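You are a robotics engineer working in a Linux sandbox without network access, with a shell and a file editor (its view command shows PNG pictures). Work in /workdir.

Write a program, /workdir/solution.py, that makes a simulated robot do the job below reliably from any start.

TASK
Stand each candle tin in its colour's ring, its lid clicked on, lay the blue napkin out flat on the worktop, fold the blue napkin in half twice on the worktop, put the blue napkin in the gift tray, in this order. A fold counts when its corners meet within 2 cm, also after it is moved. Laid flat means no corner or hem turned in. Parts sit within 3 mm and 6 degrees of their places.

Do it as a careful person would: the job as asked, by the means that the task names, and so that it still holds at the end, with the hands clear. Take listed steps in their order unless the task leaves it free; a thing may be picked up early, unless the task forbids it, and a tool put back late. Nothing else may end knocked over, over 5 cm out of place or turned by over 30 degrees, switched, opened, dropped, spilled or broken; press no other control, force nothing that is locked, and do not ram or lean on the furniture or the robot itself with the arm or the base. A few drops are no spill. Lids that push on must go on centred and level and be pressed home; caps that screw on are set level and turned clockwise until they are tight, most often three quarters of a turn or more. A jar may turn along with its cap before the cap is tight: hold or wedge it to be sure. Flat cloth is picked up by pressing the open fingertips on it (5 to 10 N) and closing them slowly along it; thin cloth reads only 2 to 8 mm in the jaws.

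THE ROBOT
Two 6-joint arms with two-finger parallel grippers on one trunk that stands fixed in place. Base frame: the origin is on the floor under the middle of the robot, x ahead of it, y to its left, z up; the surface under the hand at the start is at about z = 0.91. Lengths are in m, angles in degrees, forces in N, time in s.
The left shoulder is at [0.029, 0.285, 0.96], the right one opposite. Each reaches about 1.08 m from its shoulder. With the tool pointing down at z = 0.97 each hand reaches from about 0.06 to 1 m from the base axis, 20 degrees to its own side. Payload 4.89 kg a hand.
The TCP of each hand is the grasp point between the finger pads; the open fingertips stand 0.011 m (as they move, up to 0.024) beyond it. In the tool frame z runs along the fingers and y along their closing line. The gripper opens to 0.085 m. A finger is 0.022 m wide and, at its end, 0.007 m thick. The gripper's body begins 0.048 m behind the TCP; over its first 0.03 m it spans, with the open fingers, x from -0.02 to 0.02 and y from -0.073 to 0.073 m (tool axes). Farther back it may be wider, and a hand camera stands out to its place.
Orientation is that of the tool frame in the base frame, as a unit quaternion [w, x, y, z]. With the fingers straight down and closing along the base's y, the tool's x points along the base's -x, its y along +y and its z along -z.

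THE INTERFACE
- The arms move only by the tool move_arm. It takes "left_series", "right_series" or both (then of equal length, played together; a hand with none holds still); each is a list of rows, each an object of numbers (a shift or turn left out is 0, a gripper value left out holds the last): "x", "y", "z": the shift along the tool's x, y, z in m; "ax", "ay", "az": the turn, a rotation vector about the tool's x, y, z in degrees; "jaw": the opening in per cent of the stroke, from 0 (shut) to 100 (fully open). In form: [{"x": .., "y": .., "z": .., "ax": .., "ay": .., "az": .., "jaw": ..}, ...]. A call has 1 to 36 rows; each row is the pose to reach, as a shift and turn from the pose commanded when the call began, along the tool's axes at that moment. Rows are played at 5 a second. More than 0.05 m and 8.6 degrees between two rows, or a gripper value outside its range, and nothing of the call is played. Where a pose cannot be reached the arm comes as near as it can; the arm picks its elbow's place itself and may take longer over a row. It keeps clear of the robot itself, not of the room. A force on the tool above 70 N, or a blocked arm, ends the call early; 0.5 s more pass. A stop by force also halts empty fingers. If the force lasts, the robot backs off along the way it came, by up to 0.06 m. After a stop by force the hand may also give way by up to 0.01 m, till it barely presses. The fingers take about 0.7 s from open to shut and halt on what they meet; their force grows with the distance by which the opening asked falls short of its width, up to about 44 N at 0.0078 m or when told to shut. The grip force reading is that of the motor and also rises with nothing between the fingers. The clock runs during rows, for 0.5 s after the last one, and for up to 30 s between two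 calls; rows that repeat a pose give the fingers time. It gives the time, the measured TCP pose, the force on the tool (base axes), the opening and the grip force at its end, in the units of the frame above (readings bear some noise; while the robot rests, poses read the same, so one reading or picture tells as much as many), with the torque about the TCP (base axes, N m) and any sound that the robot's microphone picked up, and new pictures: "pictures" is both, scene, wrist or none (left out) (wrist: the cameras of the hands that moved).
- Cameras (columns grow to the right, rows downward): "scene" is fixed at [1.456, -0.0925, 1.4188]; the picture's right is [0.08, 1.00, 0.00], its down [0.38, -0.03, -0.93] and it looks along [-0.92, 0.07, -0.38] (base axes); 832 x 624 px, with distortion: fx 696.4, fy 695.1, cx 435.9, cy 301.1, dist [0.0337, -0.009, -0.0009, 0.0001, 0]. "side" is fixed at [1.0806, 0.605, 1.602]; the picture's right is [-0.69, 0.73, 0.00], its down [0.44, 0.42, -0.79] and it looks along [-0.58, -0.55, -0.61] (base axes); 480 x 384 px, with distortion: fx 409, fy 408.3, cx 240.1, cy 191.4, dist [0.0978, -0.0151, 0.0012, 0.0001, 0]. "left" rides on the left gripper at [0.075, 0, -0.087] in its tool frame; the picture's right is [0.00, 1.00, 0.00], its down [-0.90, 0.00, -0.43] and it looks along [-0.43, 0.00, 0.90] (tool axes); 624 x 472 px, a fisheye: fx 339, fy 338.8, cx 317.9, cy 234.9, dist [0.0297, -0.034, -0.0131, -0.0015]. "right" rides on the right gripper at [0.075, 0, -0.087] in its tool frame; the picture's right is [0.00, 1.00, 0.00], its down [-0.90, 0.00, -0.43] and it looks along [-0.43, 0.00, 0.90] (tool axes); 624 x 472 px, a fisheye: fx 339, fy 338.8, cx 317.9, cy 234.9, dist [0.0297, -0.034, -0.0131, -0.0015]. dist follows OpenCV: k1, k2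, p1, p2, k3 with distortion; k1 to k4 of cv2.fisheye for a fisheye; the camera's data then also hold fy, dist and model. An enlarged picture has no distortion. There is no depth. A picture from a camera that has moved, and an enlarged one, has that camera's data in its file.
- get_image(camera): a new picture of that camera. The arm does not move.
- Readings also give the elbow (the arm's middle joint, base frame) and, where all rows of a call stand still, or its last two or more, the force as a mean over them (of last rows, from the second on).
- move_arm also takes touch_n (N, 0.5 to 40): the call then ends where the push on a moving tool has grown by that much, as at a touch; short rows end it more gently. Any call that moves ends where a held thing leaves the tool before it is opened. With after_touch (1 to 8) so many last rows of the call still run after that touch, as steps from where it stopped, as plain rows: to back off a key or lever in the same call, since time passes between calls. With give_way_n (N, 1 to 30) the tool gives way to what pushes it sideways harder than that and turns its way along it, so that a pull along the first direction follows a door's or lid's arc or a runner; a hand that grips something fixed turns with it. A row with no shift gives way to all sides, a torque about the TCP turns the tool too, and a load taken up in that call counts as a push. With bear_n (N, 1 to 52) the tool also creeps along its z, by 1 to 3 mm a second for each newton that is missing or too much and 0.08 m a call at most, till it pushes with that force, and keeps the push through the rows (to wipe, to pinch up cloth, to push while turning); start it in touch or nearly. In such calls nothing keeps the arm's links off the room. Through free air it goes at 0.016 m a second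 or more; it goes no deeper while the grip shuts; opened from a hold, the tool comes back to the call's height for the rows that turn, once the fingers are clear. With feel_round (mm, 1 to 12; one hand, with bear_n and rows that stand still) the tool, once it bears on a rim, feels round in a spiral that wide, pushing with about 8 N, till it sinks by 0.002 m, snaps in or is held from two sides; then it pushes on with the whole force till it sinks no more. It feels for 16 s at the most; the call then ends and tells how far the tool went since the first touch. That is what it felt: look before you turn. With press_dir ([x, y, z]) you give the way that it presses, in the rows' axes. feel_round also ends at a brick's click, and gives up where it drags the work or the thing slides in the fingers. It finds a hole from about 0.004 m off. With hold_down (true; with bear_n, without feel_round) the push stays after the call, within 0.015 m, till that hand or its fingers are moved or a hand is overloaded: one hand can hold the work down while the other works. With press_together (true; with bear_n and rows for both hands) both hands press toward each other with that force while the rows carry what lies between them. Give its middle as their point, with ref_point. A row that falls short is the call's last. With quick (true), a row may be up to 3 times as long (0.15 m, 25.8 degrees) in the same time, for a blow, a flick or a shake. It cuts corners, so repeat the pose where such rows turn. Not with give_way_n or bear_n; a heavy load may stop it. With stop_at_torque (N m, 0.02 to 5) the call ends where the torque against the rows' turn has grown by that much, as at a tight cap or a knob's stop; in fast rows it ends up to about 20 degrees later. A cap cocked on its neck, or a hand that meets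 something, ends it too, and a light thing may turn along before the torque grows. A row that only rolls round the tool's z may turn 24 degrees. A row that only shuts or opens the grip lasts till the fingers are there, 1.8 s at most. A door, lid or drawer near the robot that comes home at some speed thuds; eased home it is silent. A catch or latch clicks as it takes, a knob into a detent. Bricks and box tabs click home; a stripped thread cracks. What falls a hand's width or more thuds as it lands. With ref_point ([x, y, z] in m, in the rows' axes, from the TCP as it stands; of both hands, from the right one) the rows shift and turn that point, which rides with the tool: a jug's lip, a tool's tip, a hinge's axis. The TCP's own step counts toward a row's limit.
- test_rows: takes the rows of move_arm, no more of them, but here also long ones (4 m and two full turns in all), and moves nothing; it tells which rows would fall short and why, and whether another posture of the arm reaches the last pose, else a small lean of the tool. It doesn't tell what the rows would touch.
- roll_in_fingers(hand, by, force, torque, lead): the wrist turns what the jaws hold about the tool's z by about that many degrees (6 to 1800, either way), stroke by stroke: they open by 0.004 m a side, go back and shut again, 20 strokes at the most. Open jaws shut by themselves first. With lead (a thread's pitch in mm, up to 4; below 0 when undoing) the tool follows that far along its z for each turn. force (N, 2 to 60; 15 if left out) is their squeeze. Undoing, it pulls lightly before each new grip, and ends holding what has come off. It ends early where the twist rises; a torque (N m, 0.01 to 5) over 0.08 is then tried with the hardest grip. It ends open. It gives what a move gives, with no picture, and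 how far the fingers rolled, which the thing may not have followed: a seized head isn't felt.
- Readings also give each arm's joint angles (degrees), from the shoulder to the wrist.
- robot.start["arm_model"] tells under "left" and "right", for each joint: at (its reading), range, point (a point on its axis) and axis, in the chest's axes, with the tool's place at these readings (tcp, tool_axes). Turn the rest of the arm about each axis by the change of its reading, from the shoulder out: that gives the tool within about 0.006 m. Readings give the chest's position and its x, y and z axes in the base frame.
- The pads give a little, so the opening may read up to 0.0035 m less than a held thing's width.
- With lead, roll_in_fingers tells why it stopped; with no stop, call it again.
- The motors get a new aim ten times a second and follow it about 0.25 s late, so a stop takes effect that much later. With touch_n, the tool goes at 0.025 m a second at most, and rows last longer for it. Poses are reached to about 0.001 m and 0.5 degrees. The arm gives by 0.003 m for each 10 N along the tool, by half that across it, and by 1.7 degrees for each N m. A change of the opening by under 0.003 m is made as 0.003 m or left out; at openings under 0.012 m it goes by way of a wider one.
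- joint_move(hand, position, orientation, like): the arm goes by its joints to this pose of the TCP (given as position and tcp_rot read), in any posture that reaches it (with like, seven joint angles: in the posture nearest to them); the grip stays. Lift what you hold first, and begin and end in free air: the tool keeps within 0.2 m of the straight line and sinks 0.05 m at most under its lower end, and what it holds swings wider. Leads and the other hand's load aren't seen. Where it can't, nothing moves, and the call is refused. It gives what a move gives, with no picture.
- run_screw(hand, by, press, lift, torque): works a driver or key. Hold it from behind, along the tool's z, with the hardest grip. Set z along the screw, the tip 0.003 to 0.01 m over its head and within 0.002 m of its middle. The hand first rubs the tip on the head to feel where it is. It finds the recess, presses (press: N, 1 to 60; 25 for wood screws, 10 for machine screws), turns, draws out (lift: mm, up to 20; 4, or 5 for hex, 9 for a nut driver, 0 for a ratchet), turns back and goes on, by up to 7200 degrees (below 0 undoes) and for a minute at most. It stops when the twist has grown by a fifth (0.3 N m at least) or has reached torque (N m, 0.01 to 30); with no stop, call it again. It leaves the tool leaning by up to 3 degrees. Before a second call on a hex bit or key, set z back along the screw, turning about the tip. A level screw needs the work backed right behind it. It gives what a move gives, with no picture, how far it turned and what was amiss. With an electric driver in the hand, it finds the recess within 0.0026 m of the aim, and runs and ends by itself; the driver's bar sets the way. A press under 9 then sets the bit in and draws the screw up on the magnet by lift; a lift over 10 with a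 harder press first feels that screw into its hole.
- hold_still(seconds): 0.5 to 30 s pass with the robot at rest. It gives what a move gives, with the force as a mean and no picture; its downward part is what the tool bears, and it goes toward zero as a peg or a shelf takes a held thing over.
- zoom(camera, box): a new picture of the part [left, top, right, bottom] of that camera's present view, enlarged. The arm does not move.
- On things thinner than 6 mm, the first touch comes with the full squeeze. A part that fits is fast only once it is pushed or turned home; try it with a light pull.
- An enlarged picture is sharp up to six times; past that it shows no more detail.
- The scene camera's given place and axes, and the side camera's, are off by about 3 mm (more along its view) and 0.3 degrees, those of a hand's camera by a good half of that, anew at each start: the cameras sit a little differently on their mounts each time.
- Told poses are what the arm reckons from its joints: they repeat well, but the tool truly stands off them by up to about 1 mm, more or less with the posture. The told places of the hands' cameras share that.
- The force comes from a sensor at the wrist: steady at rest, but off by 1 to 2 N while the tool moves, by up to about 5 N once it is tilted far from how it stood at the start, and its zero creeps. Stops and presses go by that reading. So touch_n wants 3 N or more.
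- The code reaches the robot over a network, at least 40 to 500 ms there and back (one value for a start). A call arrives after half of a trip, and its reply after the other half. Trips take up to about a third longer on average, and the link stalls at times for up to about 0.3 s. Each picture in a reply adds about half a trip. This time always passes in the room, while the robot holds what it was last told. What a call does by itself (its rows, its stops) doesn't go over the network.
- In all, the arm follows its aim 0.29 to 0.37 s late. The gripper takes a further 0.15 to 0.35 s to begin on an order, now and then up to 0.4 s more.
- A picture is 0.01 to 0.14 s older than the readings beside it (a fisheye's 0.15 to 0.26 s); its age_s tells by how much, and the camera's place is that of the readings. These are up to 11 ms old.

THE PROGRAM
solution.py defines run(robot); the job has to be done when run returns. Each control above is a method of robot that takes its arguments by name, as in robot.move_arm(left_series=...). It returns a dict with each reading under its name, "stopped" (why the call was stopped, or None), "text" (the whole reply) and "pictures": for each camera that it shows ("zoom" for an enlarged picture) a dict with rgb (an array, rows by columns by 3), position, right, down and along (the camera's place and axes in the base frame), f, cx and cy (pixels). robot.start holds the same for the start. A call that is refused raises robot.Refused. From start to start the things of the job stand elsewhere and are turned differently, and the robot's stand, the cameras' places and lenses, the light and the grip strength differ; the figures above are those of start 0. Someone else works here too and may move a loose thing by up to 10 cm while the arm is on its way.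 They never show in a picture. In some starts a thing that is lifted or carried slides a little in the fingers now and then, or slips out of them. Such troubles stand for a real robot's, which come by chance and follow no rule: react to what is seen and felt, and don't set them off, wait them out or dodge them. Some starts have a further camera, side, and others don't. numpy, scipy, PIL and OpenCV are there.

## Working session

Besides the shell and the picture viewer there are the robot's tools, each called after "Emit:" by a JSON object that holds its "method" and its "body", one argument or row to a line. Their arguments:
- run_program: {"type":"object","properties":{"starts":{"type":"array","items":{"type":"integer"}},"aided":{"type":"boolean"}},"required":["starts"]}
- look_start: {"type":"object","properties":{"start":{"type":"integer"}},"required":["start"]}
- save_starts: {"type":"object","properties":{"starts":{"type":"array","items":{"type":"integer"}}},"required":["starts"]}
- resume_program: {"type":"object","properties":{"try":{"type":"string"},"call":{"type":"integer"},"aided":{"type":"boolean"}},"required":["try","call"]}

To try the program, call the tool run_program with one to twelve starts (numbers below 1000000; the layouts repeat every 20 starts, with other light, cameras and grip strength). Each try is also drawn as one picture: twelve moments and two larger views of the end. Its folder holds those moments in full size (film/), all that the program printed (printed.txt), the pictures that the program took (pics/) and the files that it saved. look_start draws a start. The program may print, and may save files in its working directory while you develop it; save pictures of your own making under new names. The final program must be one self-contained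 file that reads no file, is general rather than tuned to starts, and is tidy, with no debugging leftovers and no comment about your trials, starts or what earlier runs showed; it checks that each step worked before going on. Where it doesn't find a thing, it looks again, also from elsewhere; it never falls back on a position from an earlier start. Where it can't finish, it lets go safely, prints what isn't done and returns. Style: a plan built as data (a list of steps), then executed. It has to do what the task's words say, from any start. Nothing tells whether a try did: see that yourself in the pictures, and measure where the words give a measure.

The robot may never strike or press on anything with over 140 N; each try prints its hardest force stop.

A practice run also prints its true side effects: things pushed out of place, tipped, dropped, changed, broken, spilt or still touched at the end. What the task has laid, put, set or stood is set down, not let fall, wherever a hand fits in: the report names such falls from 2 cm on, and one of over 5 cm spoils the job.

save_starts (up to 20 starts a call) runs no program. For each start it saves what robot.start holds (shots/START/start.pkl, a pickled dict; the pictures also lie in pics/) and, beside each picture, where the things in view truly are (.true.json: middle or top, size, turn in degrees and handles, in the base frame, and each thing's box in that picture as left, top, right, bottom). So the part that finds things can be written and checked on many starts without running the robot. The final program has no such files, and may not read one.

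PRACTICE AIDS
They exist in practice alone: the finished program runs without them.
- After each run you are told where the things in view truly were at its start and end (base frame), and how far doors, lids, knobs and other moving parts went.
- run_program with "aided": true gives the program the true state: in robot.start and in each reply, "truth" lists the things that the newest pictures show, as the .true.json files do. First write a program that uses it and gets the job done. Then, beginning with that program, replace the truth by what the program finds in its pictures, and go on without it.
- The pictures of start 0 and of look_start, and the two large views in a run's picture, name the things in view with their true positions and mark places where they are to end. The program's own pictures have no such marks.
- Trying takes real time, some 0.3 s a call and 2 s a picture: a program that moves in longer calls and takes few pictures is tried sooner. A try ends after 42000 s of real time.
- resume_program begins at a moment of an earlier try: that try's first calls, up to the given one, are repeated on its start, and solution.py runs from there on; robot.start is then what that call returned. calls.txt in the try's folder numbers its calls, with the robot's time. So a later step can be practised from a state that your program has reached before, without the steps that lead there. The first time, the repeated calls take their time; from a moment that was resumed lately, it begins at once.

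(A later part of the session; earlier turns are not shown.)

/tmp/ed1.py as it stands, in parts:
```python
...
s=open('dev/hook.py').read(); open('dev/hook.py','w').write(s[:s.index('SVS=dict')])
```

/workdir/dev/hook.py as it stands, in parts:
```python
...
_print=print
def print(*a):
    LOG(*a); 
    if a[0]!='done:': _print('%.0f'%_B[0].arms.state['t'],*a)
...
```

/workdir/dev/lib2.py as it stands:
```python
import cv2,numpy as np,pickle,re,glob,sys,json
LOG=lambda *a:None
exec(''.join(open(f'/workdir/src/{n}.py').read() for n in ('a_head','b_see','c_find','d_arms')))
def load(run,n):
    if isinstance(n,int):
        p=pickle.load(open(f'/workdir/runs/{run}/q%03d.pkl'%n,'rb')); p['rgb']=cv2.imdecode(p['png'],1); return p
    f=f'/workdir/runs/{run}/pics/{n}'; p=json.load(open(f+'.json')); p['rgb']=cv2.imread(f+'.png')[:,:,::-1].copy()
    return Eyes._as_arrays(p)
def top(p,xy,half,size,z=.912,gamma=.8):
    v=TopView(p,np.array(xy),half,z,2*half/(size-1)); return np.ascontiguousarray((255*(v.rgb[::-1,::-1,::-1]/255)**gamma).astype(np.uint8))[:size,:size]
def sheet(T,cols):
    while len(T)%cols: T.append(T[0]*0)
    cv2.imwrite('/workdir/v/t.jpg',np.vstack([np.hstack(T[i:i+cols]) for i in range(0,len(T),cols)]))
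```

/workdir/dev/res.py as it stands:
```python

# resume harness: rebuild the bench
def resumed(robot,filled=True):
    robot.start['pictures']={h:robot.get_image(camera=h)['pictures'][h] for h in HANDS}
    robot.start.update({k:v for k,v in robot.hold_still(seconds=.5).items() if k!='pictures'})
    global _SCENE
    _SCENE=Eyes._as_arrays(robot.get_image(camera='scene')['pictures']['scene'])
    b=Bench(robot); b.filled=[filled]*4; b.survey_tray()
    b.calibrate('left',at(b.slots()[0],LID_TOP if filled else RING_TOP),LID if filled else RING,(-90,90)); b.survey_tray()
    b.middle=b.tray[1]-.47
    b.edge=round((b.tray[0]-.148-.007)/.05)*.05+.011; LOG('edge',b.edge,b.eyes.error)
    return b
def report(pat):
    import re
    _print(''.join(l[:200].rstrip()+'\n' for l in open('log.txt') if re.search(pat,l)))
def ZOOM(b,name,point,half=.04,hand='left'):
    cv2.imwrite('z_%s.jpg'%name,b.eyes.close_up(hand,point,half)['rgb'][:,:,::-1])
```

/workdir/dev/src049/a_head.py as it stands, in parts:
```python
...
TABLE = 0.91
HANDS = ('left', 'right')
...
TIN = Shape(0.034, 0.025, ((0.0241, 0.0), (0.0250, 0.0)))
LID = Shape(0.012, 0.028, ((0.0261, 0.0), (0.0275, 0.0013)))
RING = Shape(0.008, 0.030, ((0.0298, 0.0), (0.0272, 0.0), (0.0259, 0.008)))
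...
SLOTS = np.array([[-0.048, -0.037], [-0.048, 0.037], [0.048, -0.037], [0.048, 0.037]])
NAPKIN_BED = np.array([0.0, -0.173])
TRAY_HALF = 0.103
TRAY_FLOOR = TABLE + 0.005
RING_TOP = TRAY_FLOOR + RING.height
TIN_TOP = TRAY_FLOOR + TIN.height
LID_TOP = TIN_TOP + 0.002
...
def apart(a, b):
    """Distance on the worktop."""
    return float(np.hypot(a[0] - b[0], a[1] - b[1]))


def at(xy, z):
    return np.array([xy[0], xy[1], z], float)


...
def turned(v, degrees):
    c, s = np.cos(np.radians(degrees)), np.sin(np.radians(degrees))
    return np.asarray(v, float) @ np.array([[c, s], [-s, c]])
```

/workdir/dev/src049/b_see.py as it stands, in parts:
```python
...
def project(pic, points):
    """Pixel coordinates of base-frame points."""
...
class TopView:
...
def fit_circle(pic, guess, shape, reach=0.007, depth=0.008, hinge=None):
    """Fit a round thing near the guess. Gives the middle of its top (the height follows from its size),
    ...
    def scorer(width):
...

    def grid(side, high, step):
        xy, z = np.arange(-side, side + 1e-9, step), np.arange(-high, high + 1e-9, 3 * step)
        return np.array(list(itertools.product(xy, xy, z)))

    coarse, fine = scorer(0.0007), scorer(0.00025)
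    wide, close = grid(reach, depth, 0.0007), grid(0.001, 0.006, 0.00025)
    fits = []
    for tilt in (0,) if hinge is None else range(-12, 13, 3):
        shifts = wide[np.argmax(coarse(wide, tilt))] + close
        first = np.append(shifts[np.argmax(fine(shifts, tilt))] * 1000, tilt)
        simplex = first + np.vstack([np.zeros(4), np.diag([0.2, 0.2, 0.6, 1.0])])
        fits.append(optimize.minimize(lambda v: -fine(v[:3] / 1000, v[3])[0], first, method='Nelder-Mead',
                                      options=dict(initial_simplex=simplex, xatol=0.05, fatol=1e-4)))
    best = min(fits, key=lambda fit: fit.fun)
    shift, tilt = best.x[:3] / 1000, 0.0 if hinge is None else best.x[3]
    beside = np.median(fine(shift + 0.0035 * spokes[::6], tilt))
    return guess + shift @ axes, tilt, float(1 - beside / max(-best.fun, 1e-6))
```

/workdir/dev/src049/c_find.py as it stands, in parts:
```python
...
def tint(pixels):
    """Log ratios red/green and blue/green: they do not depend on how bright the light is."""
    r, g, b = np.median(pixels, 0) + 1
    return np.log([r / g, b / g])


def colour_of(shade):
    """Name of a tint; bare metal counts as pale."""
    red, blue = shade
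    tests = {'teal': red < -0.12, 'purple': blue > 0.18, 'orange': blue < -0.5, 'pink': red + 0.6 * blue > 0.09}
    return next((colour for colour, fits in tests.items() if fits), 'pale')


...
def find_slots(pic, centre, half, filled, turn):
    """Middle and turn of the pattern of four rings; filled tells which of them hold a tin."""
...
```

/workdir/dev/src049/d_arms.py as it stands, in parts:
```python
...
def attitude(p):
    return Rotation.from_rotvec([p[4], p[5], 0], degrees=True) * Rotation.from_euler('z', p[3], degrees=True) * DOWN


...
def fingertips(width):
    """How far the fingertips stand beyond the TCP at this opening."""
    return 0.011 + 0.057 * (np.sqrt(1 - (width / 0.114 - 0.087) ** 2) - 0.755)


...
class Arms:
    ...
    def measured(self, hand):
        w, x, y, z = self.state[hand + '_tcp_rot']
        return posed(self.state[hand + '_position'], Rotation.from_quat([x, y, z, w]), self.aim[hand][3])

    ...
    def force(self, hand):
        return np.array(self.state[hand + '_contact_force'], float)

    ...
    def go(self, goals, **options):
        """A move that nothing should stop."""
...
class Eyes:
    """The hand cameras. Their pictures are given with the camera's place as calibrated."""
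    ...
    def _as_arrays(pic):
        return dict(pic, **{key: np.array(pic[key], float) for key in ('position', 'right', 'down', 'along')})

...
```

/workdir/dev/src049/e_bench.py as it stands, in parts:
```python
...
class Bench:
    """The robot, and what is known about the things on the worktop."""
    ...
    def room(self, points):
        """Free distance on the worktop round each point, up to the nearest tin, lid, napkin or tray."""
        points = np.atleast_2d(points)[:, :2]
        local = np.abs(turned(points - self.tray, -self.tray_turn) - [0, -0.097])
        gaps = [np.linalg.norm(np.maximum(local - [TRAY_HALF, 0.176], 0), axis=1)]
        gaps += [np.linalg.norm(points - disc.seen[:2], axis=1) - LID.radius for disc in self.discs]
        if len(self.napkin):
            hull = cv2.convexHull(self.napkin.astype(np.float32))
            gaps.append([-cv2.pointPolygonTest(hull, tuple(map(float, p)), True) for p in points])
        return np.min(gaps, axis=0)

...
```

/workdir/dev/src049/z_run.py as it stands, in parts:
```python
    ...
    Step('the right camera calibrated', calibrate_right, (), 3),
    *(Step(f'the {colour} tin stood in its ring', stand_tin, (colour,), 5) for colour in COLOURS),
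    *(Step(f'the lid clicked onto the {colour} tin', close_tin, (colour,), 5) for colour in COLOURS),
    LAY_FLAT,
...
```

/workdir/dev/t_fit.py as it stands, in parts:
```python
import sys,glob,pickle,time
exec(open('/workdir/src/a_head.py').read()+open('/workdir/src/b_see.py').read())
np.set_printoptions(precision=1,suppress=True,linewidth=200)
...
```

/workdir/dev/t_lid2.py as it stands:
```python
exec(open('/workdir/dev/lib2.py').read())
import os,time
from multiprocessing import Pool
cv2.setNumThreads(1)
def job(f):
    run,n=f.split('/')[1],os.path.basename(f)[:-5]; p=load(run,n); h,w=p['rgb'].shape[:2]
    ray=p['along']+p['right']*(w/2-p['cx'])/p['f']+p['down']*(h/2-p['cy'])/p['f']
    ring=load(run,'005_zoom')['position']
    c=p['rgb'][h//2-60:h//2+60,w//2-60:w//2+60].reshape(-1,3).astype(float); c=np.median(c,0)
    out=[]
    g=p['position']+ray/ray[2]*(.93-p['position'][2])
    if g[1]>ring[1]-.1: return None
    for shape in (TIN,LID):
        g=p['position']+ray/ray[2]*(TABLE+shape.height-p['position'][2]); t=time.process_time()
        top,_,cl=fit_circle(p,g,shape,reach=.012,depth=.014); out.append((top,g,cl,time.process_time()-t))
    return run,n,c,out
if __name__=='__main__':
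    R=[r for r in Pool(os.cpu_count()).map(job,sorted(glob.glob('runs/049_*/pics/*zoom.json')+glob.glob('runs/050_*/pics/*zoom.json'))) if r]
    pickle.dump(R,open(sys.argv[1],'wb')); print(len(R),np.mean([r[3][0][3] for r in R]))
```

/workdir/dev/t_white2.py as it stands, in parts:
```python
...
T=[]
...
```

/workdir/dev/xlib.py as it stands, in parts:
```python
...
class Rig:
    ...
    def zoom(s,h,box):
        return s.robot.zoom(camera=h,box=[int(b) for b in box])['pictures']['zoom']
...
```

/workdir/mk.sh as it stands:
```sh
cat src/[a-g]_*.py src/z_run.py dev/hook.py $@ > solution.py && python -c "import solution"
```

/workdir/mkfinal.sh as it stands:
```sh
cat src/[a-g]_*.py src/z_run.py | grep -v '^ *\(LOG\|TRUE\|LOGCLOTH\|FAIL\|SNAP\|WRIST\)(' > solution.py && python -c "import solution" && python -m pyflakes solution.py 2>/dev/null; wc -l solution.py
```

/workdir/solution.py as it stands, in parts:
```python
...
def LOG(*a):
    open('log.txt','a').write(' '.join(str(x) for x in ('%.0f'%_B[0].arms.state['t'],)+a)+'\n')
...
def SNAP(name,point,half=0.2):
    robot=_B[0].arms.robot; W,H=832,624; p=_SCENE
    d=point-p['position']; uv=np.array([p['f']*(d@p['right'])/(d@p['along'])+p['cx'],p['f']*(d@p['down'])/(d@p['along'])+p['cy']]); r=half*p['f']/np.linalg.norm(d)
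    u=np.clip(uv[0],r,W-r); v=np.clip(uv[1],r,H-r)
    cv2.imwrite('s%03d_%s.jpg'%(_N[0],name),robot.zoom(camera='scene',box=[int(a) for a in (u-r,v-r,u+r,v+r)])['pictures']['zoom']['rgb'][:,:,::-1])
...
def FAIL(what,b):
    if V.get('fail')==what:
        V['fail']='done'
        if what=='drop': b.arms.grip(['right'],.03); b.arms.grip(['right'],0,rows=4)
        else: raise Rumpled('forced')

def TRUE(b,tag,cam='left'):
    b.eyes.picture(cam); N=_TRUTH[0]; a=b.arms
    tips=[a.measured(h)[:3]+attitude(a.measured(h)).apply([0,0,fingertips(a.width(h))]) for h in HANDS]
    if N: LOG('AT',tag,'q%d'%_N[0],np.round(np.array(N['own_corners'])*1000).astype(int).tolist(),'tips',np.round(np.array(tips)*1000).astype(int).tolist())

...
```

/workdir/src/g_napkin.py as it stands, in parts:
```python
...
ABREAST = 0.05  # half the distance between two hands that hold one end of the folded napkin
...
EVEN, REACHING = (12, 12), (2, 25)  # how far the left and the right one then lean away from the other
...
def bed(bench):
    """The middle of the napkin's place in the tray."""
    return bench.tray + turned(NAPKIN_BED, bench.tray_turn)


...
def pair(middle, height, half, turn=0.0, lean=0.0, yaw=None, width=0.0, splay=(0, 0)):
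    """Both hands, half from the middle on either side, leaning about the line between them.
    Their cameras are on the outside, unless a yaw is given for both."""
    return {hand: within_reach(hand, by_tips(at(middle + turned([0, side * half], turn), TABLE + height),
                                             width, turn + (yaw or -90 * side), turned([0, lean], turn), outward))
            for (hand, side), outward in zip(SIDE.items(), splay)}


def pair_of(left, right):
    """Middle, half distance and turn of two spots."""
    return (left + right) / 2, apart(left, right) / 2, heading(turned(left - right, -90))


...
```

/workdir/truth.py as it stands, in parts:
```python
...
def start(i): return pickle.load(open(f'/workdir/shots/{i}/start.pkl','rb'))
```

```bash
cd /workdir && cat > dev/t_lid3.py <<'EOF'
exec(open('/workdir/dev/lib2.py').read())
def get(f):
    D={}
    for run,n,c,out in pickle.load(open(f,'rb')):
        k=int(out[1][2]>out[0][2]) if 0 else int(colour_of(tint(c[None]))=='pale' or c.max()-c.min()<40)
        top,g,cl,_=out[k]; D[run,n]=(k,(top-g)*1000,cl)
    return D
A=get(sys.argv[1]); B=get(sys.argv[2]) if len(sys.argv)>2 else A
for D in (A,B):
  for k in (0,1):
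    z=np.array([v[1][2] for v in D.values() if v[0]==k]); cl=np.array([v[2] for v in D.values() if v[0]==k])
    print('tin lid'.split()[k],len(z),'z pct',np.percentile(z,[0,2,10,50,90,98,100]).round(1),'clarity',np.percentile(cl,[0,2,10,50,90]).round(2))
for key in A:
    a,b=A[key],B[key]
    if abs(a[1][2])>5.5 or abs(b[1][2])>5.5 or np.abs(a[1]-b[1]).max()>1: print(key[0][9:],key[1][:3],a[0],a[1].round(1),round(a[2],2),'|',b[1].round(1),round(b[2],2))
EOF
python - <<'EOF'
p='/workdir/src/b_see.py'; s=open(p).read()
old=s[s.index("    def grid(side, high, step):"):s.index("        first = np.append(")]
new='''    def layers(side, high, step):
        xy, heights = np.arange(-side, side + 1e-9, step), np.arange(-high, high + 1e-9, 3 * step)
        return [np.array(list(itertools.product(xy, xy, [z]))) for z in heights]

    coarse, fine = scorer(0.0007), scorer(0.00025)
    wide, close = layers(reach, depth, 0.0007), np.concatenate(layers(0.001, 0.003, 0.00025))
    fits = []
    for tilt in (0,) if hinge is None else range(-12, 13, 3):
        shifts = np.concatenate([layer[np.argmax(coarse(layer, tilt))] + close for layer in wide])
'''
open(p,'w').write(s.replace(old,new))
EOF
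python dev/t_lid2.py dev/fit_new.pkl; python dev/t_lid3.py dev/fit_old.pkl dev/fit_new.pkl
```

```text
388 0.4100808844458766
tin 161 z pct [-4.4 -3.2 -2.6  0.   1.7  3.8 10.1] clarity [0.29 0.48 0.53 0.56 0.6 ]
lid 227 z pct [-4.6 -3.5 -2.8  0.4  8.  15.  19.1] clarity [0.47 0.49 0.55 0.64 0.68]
tin 161 z pct [-4.4 -3.2 -2.6  0.   1.6  3.8 10.1] clarity [0.29 0.48 0.53 0.56 0.6 ]
lid 227 z pct [-4.6 -3.5 -2.8  0.5  7.3 12.9 15.1] clarity [0.47 0.51 0.57 0.65 0.68]
1052 038 1 [-0.4 -2.7  6.8] 0.56 | [-0.4 -2.7  6.7] 0.56
1052 107 1 [-1.6 -1.7  6.9] 0.54 | [-1.5 -2.1  7. ] 0.52
1053 026 1 [ 3.6 -2.1  7.1] 0.61 | [ 3.6 -2.1  7.1] 0.61
1053 086 1 [-0.  -2.7  6.4] 0.56 | [-0.1 -2.8  7.1] 0.56
1054 038 1 [ 2.2 -5.6  8. ] 0.58 | [ 2.2 -5.6  8. ] 0.58
1054 095 1 [ 3.5 -5.3  8.2] 0.59 | [ 3.5 -5.3  8.2] 0.59
1055 026 1 [ 2.9 -4.6  8.8] 0.57 | [ 2.9 -4.6  8.8] 0.57
1055 085 1 [ 3.7 -1.8  9.2] 0.57 | [ 3.7 -1.8  9.2] 0.57
1056 026 1 [0.1 4.2 6.3] 0.52 | [0.1 4.2 6.3] 0.52
1056 075 1 [1.7 3.  6.7] 0.54 | [1.7 3.  6.7] 0.54
1057 026 1 [1.8 0.8 6.5] 0.57 | [1.8 0.8 6.5] 0.57
1057 095 1 [2.5 1.1 7.3] 0.59 | [2.5 1.1 7.3] 0.59
1058 058 0 [  4.9 -17.7  10.1] 0.29 | [  4.9 -17.7  10.1] 0.29
1058 166 1 [ 2.6 -0.3 -2.1] 0.65 | [ 2.6 -0.2 -3.3] 0.66
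1059 038 1 [ 2.9 -3.  10.6] 0.6 | [ 2.9 -3.  10.7] 0.6
1059 096 1 [ 3.8 -3.5 11. ] 0.61 | [ 3.8 -3.5 11. ] 0.61
1060 038 1 [1.3 1.9 5.8] 0.59 | [1.3 1.9 5.8] 0.59
1060 086 1 [1.4 1.4 6.1] 0.57 | [1.4 1.4 6.1] 0.57
1061 038 1 [ 0.4 -2.7  6.6] 0.58 | [ 0.4 -2.7  6.6] 0.58
1061 084 1 [ 3.  -2.9  7.2] 0.5 | [ 3.  -2.9  7.2] 0.5
1062 026 1 [ 5.  -2.5  6.4] 0.57 | [ 5.  -2.5  6.4] 0.57
1062 074 1 [ 2.  -3.2  6.7] 0.57 | [ 2.  -3.3  6.7] 0.57
1067 026 1 [ 4.9 -4.3  8. ] 0.53 | [ 4.9 -4.3  8. ] 0.53
1067 085 1 [ 3.  -3.8  7.9] 0.59 | [ 3.  -3.8  7.9] 0.59
1063 026 1 [-0.6  2.5  8.3] 0.52 | [-0.6  2.6  8.3] 0.52
1063 085 1 [-1.5 -1.2  8.2] 0.58 | [-1.5 -1.2  8.2] 0.58
1064 023 1 [0.9 3.3 9.1] 0.53 | [0.9 3.3 9. ] 0.53
1064 026 1 [ 3.4 -1.4  6.2] 0.49 | [ 3.4 -1.4  6.3] 0.49
1064 073 1 [-1.7  1.5  9.7] 0.52 | [-1.7  1.5  9.7] 0.52
1064 085 1 [ 0.6 -1.8  7. ] 0.6 | [ 0.6 -1.8  7. ] 0.59
1066 038 1 [ 0.4 -2.2  8.2] 0.58 | [ 0.4 -2.2  8.3] 0.59
1066 096 1 [ 0.1 -2.3  8.6] 0.6 | [ 0.1 -2.3  8.6] 0.6
1068 038 1 [-0.6 -2.1  7.9] 0.58 | [-0.6 -2.1  7.9] 0.58
1068 097 1 [-2.9 -2.5  7.9] 0.59 | [-2.9 -2.5  7.9] 0.59
1069 038 1 [-1.3 -2.5  6.7] 0.57 | [-1.3 -2.5  6.6] 0.57
1069 097 1 [-1.2 -3.2  6.9] 0.58 | [-1.2 -3.2  6.9] 0.58
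1070 026 1 [-0.6 -1.4  7. ] 0.59 | [-0.6 -1.4  6.9] 0.59
1070 074 1 [-2.9 -0.5  7.1] 0.59 | [-2.9 -0.5  7.1] 0.58
1071 038 1 [ 5.5  5.7 14.9] 0.47 | [ 5.5  5.7 14.9] 0.47
1071 095 1 [ 4.   5.5 15.1] 0.48 | [ 4.   5.5 15.1] 0.48
1071 150 1 [-0.2  1.4 10.5] 0.49 | [2.4 0.1 0.9] 0.66
1071 161 1 [-2.1  2.6 11.9] 0.48 | [1.1 1.1 1. ] 0.67
1071 173 1 [-2.2  4.1 12.6] 0.49 | [1.1 2.6 1.1] 0.67
1071 184 1 [-3.9  4.8 11.1] 0.5 | [-1.5  3.7  1.5] 0.67
1071 195 1 [0.7 0.8 4. ] 0.55 | [1.6 0.5 1.1] 0.66
1071 205 1 [ 4.8 -0.4 18.6] 0.55 | [ 5.   2.5 13.9] 0.52
1071 236 1 [ 2.  -1.1 18.7] 0.55 | [ 2.   2.4 13.8] 0.51
1071 266 1 [ 1.1 -1.  19.1] 0.55 | [ 1.2  2.2 14.6] 0.51
1071 297 1 [ 4.  -1.6 18.3] 0.55 | [ 4.6  2.  12.2] 0.52
1074 040 1 [ 1.  -2.3  6. ] 0.51 | [ 1.  -2.3  6.1] 0.51
1074 100 1 [ 1.  -3.7  6.1] 0.54 | [ 0.9 -3.6  6. ] 0.55
1087 085 1 [-0.7 -1.2  7.1] 0.57 | [-0.7 -1.2  7.1] 0.57
```

```bash
cd /workdir && cat > dev/t_lid.py <<'EOF'
exec(open('/workdir/dev/lib2.py').read())
run='050_start1071'; T=[]
def show(p,top,shape,tag):
    im=np.ascontiguousarray(p['rgb'][:,:,::-1]); a=np.linspace(0,6.28,40)
    for r,d in shape.edges:
        for q in project(p,top+np.stack([r*np.cos(a),r*np.sin(a),0*a-d],-1)): cv2.circle(im,tuple(int(v) for v in q),2,(0,0,255),-1)
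    im=cv2.resize(im,(330,330)); cv2.putText(im,tag,(5,20),0,.6,(0,255,0),2); T.append(im)
R={(r[0],r[1]):r for r in pickle.load(open('dev/fit_new.pkl','rb'))}
for n in ('038_zoom','205_zoom','297_zoom'):
    p=load(run,n); out=R[run,n][3]; print(n,p['position'],[(o[0].round(4),round(o[2],2)) for o in out]); show(p,out[1][0],LID,n)
sheet(T,3)
EOF
python dev/t_lid.py
```

```text
038_zoom [0.6746 0.0653 1.1171] [(array([0.6807, 0.1493, 0.9483]), 0.49), (array([0.6806, 0.1551, 0.9369]), 0.47)]
205_zoom [0.6751 0.0659 1.1157] [(array([0.6802, 0.1363, 0.9489]), 0.52), (array([0.6803, 0.1417, 0.9359]), 0.52)]
297_zoom [0.6748 0.0658 1.1147] [(array([0.6788, 0.1314, 0.9551]), 0.53), (array([0.6798, 0.1415, 0.9342]), 0.52)]
```

View /workdir/v/t.jpg

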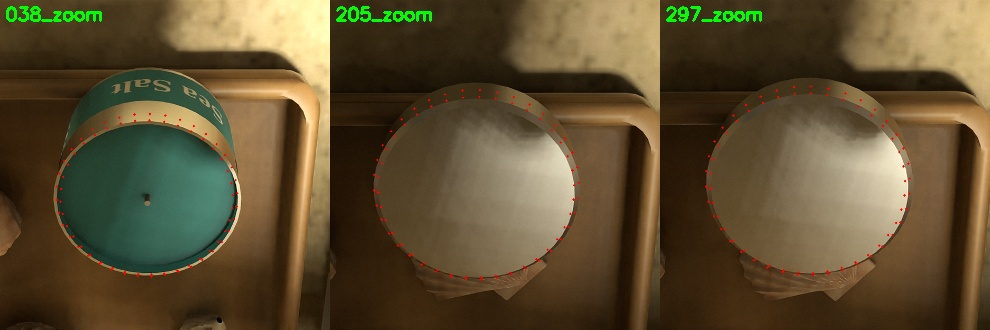

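```bash
cd /workdir; cat > dev/t_meet.py <<'EOF'
exec(open('/workdir/dev/lib2.py').read())
from collections import defaultdict
D=defaultdict(set)
for run,n,c,out in pickle.load(open('dev/fit_new.pkl','rb')):
    tray=(load(run,'005_zoom')['position'][:2]+load(run,'009_zoom' if glob.glob(f'runs/{run}/pics/009_zoom.png') else '005_zoom')['position'][:2])/2-SLOTS[0]
    d=out[0][1][:2]-tray
    if d[1]>-.62: D[run[9:]].add(tuple(int(v) for v in (d/.03).round()*3))
for r in D: print(r,sorted(D[r]))
run='050_start1071'
p=load(run,'368_left'); q=load(run,'002_left')
sheet([top(q,(.6,.15),.3,450),top(load(run,'014_left'),(.6,-.05),.3,450)],2)
EOF
python dev/t_meet.py
```

```text
1052 [(-9, -36)]
1053 [(0, -36)]
1054 [(-3, -36)]
1055 [(3, -36)]
1056 [(-9, -57), (6, -57)]
1057 [(9, -36)]
1058 [(-9, -36), (3, -51)]
1059 [(-9, -33), (0, -36)]
1060 [(-9, -63), (-9, -33)]
1061 [(-9, -36), (18, -60)]
1062 [(-9, -33), (0, -36)]
1067 [(-9, -36)]
1063 [(-9, -36)]
1064 [(-9, -36), (18, -63)]
1065 [(-9, -63), (-9, -60)]
1066 [(-9, -33)]
1068 [(-9, -60), (-9, -33)]
1069 [(6, -36)]
1070 [(-9, -36)]
1071 [(18, -24)]
1074 [(-3, -39), (0, -36)]
1087 [(-9, -36)]
```

View /workdir/v/t.jpg

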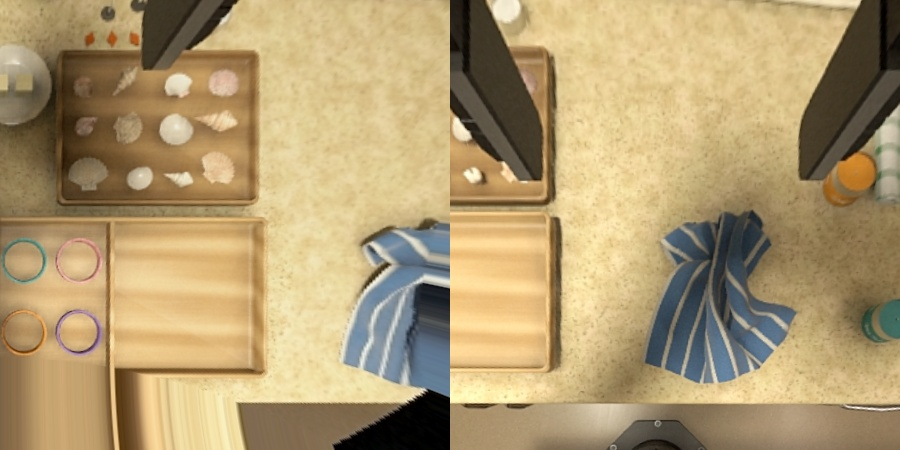

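```bash
cd /workdir && python - <<'EOF'
p='src/e_bench.py'; s=open(p).read()
old=s[s.index('        """Free distance on the worktop round each point'):s.index("        gaps += [np.linalg.norm(points - disc.seen")]
new='''        """Free distance round each point, up to the nearest tin, lid or napkin, or to the tray's side of the worktop."""
        points = np.atleast_2d(points)[:, :2]
        gaps = [np.maximum(TRAY_END - turned(points - self.tray, -self.tray_turn)[:, 1], 0)]
'''
open(p,'w').write(s.replace(old,new))
p='src/a_head.py'; s=open(p).read()
open(p,'w').write(s.replace("TRAY_HALF = 0.103\n","TRAY_HALF, TRAY_END = 0.103, -0.273\n"))
EOF
cat > dev/t_tray.py <<'EOF'
exec(open('/workdir/dev/lib2.py').read())
import os
for run,g in (('050_start1068',(.705,.487)),('050_start1069',(.605,.487)),('049_start1059',(.655,.387))):
    F=sorted(glob.glob(f'runs/{run}/pics/*left.json'))
    for f,filled in ((F[1],False),(F[-2],True),(F[-1],True)):
        n=os.path.basename(f)[:-5]; r=find_slots(load(run,n),np.array(g),.1,[filled]*4,0); print(run,n,r and (r[0].round(4),r[1]))
EOF
python dev/t_tray.py; tail -16 runs/050_start1068/calls.txt | tr '\n' ';'
```

```text
050_start1068 002_left (array([0.703, 0.487]), np.float64(0.0))
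050_start1068 320_left (array([0.703, 0.485]), np.float64(0.0))
050_start1068 334_left (array([0.703, 0.485]), np.float64(-1.5))
050_start1069 002_left (array([0.603, 0.487]), np.float64(0.0))
050_start1069 318_left (array([0.603, 0.485]), np.float64(-1.5))
050_start1069 333_left (array([0.603, 0.485]), np.float64(-1.5))
049_start1059 002_left (array([0.653, 0.385]), np.float64(0.0))
049_start1059 346_left (array([0.651, 0.387]), np.float64(0.0))
049_start1059 360_left (array([0.653, 0.391]), np.float64(-1.5))
275 531.9 s get_image;276 535.1 s move_arm;277 535.1 s get_image;278 541.1 s move_arm;279 542.4 s move_arm;280 544.3 s move_arm;281 545.6 s move_arm;282 549.7 s move_arm;283 551.2 s move_arm;284 557.3 s move_arm;285 561.8 s move_arm;286 563.3 s move_arm;287 565.9 s move_arm;288 568.7 s move_arm;289 572.4 s move_arm;290 572.5 s get_image;
```

```bash
cd /workdir && cat > dev/r4.py <<'EOF'
def run(robot):
    def tr(r): return [(np.round(t.get('top') or t.get('middle'),4).tolist()) for t in r.get('truth',[]) if t['name']=='gift tray'][:1]
    robot.start['pictures']={h:robot.get_image(camera=h)['pictures'][h] for h in HANDS}
    robot.start.update({k:v for k,v in robot.hold_still(seconds=.5).items() if k!='pictures'})
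    global _SCENE
    r=robot.get_image(camera='scene'); _SCENE=Eyes._as_arrays(r['pictures']['scene']); _print(tr(r))
    b=bench=Bench(robot); arms=b.arms; b.edge=.558; b.tray=np.array([.7055,.487])
    tips=np.array([arms.measured(h)[:3] + attitude(arms.measured(h)).apply([0, 0, fingertips(0)]) for h in HANDS])
    m,_,turn=pair_of(*tips[:,:2]); off=m-bed(b)-[.061,0]; _print('off',off,turn)
    def in_bed(run, z, lean, width=0.0):
        return pair(bed(bench)+off+[run,0], TRAY_FLOOR - TABLE + z, ABREAST, turn, lean, width=width, splay=REACHING)
    def rep(tag): _print(tag,tr(robot.get_image(camera='left')),[np.round(arms.force(h),1).tolist() for h in HANDS])
    for stop in ((0.061, 0.13, -50), (0.034, 0.11, -50), (0.002, 0.085, -50), (-0.026, 0.055, -45), (-0.044, 0.028, -40),(-0.048, 0.016, -35), (-0.054, 0.016, -35)):
        arms.go(in_bed(*stop),step=.012); rep(stop)
    gap = max(map(arms.width, HANDS)) + 0.013
    arms.go(in_bed(-0.055, 0.02, -35, gap), width=gap, rest=3); rep('open')
    arms.go(in_bed(-0.073, 0.042, -35, gap),step=.01); rep('back')
    arms.go(in_bed(-0.08, 0.1, -35, gap),step=.01); rep('up')
EOF
./mk.sh dev/res.py dev/r4.py
```

```text
(no output)
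```

Emit:
{"method": "resume_program", "body": {
  "try": "050_start1068",
  "call": 284,
  "aided": true
}}

```text
start 1068: the program crashed; ended at 559 s after 4 calls; force stops 0; side effects: gf napkin is still touched; picture: runs/052_start1068/film.png
truly, at the start (base frame, m): candle tin middle [0.753, -0.185, 0.927], turned -71.0 degrees; candle tin middle [0.662, -0.31, 0.927], turned -109.0 degrees; candle tin middle [0.726, -0.451, 0.927], turned 125.0 degrees; candle tin middle [0.758, -0.3, 0.927], turned 8.0 degrees; tin lid middle [0.628, -0.183, 0.916], turned -115.0 degrees; tin lid middle [0.602, -0.531, 0.916], turned -3.0 degrees; tin lid middle [0.629, -0.426, 0.916], turned 156.0 degrees; tin lid middle [0.716, -0.548, 0.916], turned 172.0 degrees; blue napkin middle [0.727, 0.007, 0.928], its own corners [[0.766, 0.037, 0.911], [0.792, -0.05, 0.911], [0.629, -0.049, 0.911], [0.708, 0.143, 0.911]], 31% lying open; worktop top [0.95, 0.07, 0.91], turned -90.0 degrees; gift tray top [0.705, 0.314, 0.914], turned -90.0 degrees; gift tray middle [0.705, 0.39, 0.922], turned -90.0 degrees; scallop shell middle [0.876, 0.266, 0.919], turned -134.0 degrees; whelk shell middle [0.861, 0.322, 0.923], turned 64.0 degrees
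truly, at the end (base frame, m): candle tin middle [0.751, 0.52, 0.932], turned -72.0 degrees; candle tin middle [0.749, 0.447, 0.932], turned -109.0 degrees; candle tin middle [0.656, 0.521, 0.932], turned 124.0 degrees; candle tin middle [0.655, 0.45, 0.932], turned 9.0 degrees; tin lid middle [0.751, 0.52, 0.945], turned -115.0 degrees; tin lid middle [0.655, 0.45, 0.945], turned -4.0 degrees; tin lid middle [0.656, 0.521, 0.945], turned 157.0 degrees; tin lid middle [0.749, 0.447, 0.945], turned 172.0 degrees; blue napkin middle [0.77, 0.309, 1.021], its own corners [[0.748, 0.237, 1.08], [0.751, 0.234, 1.079], [0.747, 0.237, 1.082], [0.752, 0.236, 1.077]], 9% lying open; worktop top [0.95, 0.07, 0.91], turned -90.0 degrees; gift tray top [0.699, 0.311, 0.914], turned -91.0 degrees; gift tray middle [0.7, 0.387, 0.922], turned -91.0 degrees; cockle shell middle [0.86, 0.372, 0.921], turned -74.0 degrees; whelk shell middle [0.861, 0.322, 0.923], turned 64.0 degrees; scallop shell middle [0.876, 0.266, 0.919], turned -134.0 degrees; scallop shell middle [0.868, 0.438, 0.92], turned -86.0 degrees
truly, parts that move: kitchen scale tare button slides from 0 (shut) to 2 (open) mm: -0 at the start, -0 to -0 on the way, -0 at the end; top linen drawer unit drawer slides from 0 (shut) to 475 (open) mm: -0 at the start, -0 to -0 on the way, -0 at the end; second linen drawer unit drawer slides from 0 (shut) to 475 (open) mm: 0 at the start, 0 to 0 on the way, 0 at the end; right glassware cupboard door turns from 0 (shut) to 94 (open) degrees: 0 at the start, 0 to 0 on the way, 0 at the end
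Traceback (most recent call last):
  File "solution.py", line 1633, in run
    r=robot.get_image(camera='scene'); _SCENE=Eyes._as_arrays(r['pictures']['scene']); _print(tr(r))
                                                                                              ~~^^^
  File "solution.py", line 1629, in tr
    def tr(r): return [(np.round(t.get('top') or t.get('middle'),4).tolist()) for t in r.get('truth',[]) if t['name']=='gift tray'][:1]
                        ~~~~~~~~^^^^^^^^^^^^^^^^^^^^^^^^^^^^^^^^^^^
TypeError: unsupported operand type(s) for *: 'NoneType' and 'float'
```

```bash
cd /workdir && cat > dev/t_tray.py <<'EOF'
exec(open('/workdir/dev/lib2.py').read())
import os
for run,g in (('050_start1068',(.7065,.487)),('050_start1069',(.6065,.487))):
    S=np.array(g)+SLOTS; out=[]
    for f in sorted(glob.glob(f'runs/{run}/pics/*zoom.json'))[2:]:
        n=os.path.basename(f)[:-5]; p=load(run,n); h,w=p['rgb'].shape[:2]
        ray=p['along']+p['right']*(w/2-p['cx'])/p['f']+p['down']*(h/2-p['cy'])/p['f']
        q=p['position']+ray/ray[2]*(.94-p['position'][2]); k=np.argmin(np.linalg.norm(S-q[:2],axis=1))
        if apart(S[k],q)>.015 or apart(p['position'],q)>.03: continue
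        fits=[(fit_circle(p,at(S[k],z),s,reach=.009,depth=.004),t) for s,z,t in ((RING,RING_TOP,'R'),(TIN,TIN_TOP,'T'),(LID,LID_TOP,'L'))]
        (top,_,c),t=max(fits,key=lambda f:f[0][2]); out.append('%s:%s%d(%.0f,%.0f)'%(n[:3],t,k,*(top[:2]-S[k])*1000))
    print(run,' '.join(out))
    T=[]
run='050_start1068'; del top
exec(open('/workdir/dev/lib2.py').read())
F=[os.path.basename(f)[:-5] for f in sorted(glob.glob(f'runs/{run}/pics/*left.json'))]; print(F)
for n in F[3:-1]:
    im=top(load(run,n),(.62,.22),.05,160,z=.935); cv2.putText(im,n[:3],(3,14),0,.5,(0,0,255),1); cv2.drawMarker(im,(89,108),(0,0,255),0,10,1); T.append(im)
sheet(T,8)
EOF
python dev/t_tray.py
```

```text
050_start1068 044:R3(-3,-1) 053:T3(-3,-2) 073:R1(-1,-2) 083:T1(-5,-3) 103:R0(-5,-1) 111:T0(-5,-1) 129:R2(-7,-3) 137:T2(-7,-3) 145:T3(-6,-5) 154:L3(-5,-5) 177:L1(-4,-3) 185:L1(-4,-3) 208:T0(-5,-1) 216:L0(-4,-1) 238:T2(-7,-4) 247:L2(-7,-5)
050_start1069 044:R3(-3,-2) 053:T3(-3,-3) 075:R1(-1,-2) 083:T1(-2,-2) 103:R0(-1,0) 110:R0(-4,-2) 118:T0(-4,-1) 126:R2(-6,-5) 134:T2(-6,-5) 153:T3(-4,-7) 161:L3(-3,-7) 184:T1(-1,-4) 193:L1(-1,-3) 215:L0(-3,-1) 224:L0(-2,-1) 245:T2(-5,-5) 254:L2(-4,-5)
['000_left', '002_left', '012_left', '014_left', '253_left', '268_left', '276_left', '292_left', '303_left', '309_left', '318_left', '320_left', '334_left']
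```

View /workdir/v/t.jpg

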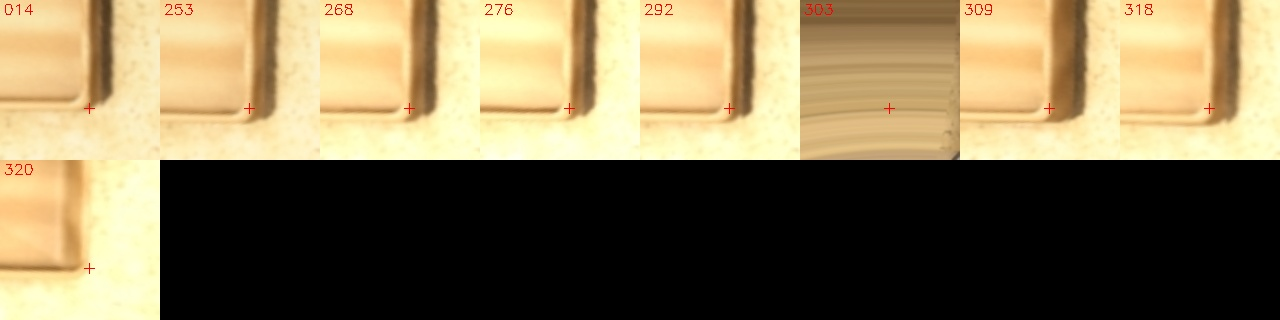

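```bash
cd /workdir && sed -i "s/stand_tin, (colour,), 5)/stand_tin, (colour,), 7)/; s/close_tin, (colour,), 5)/close_tin, (colour,), 7)/" src/z_run.py && ./mkfinal.sh && grep -c "LOG\|TRUE\|FAIL\|SNAP\|open(" solution.py; cp solution.py dev/final_053.py.txt; rm -rf dev/src053; cp -r src dev/src053
```

```text
1506 solution.py
0
```

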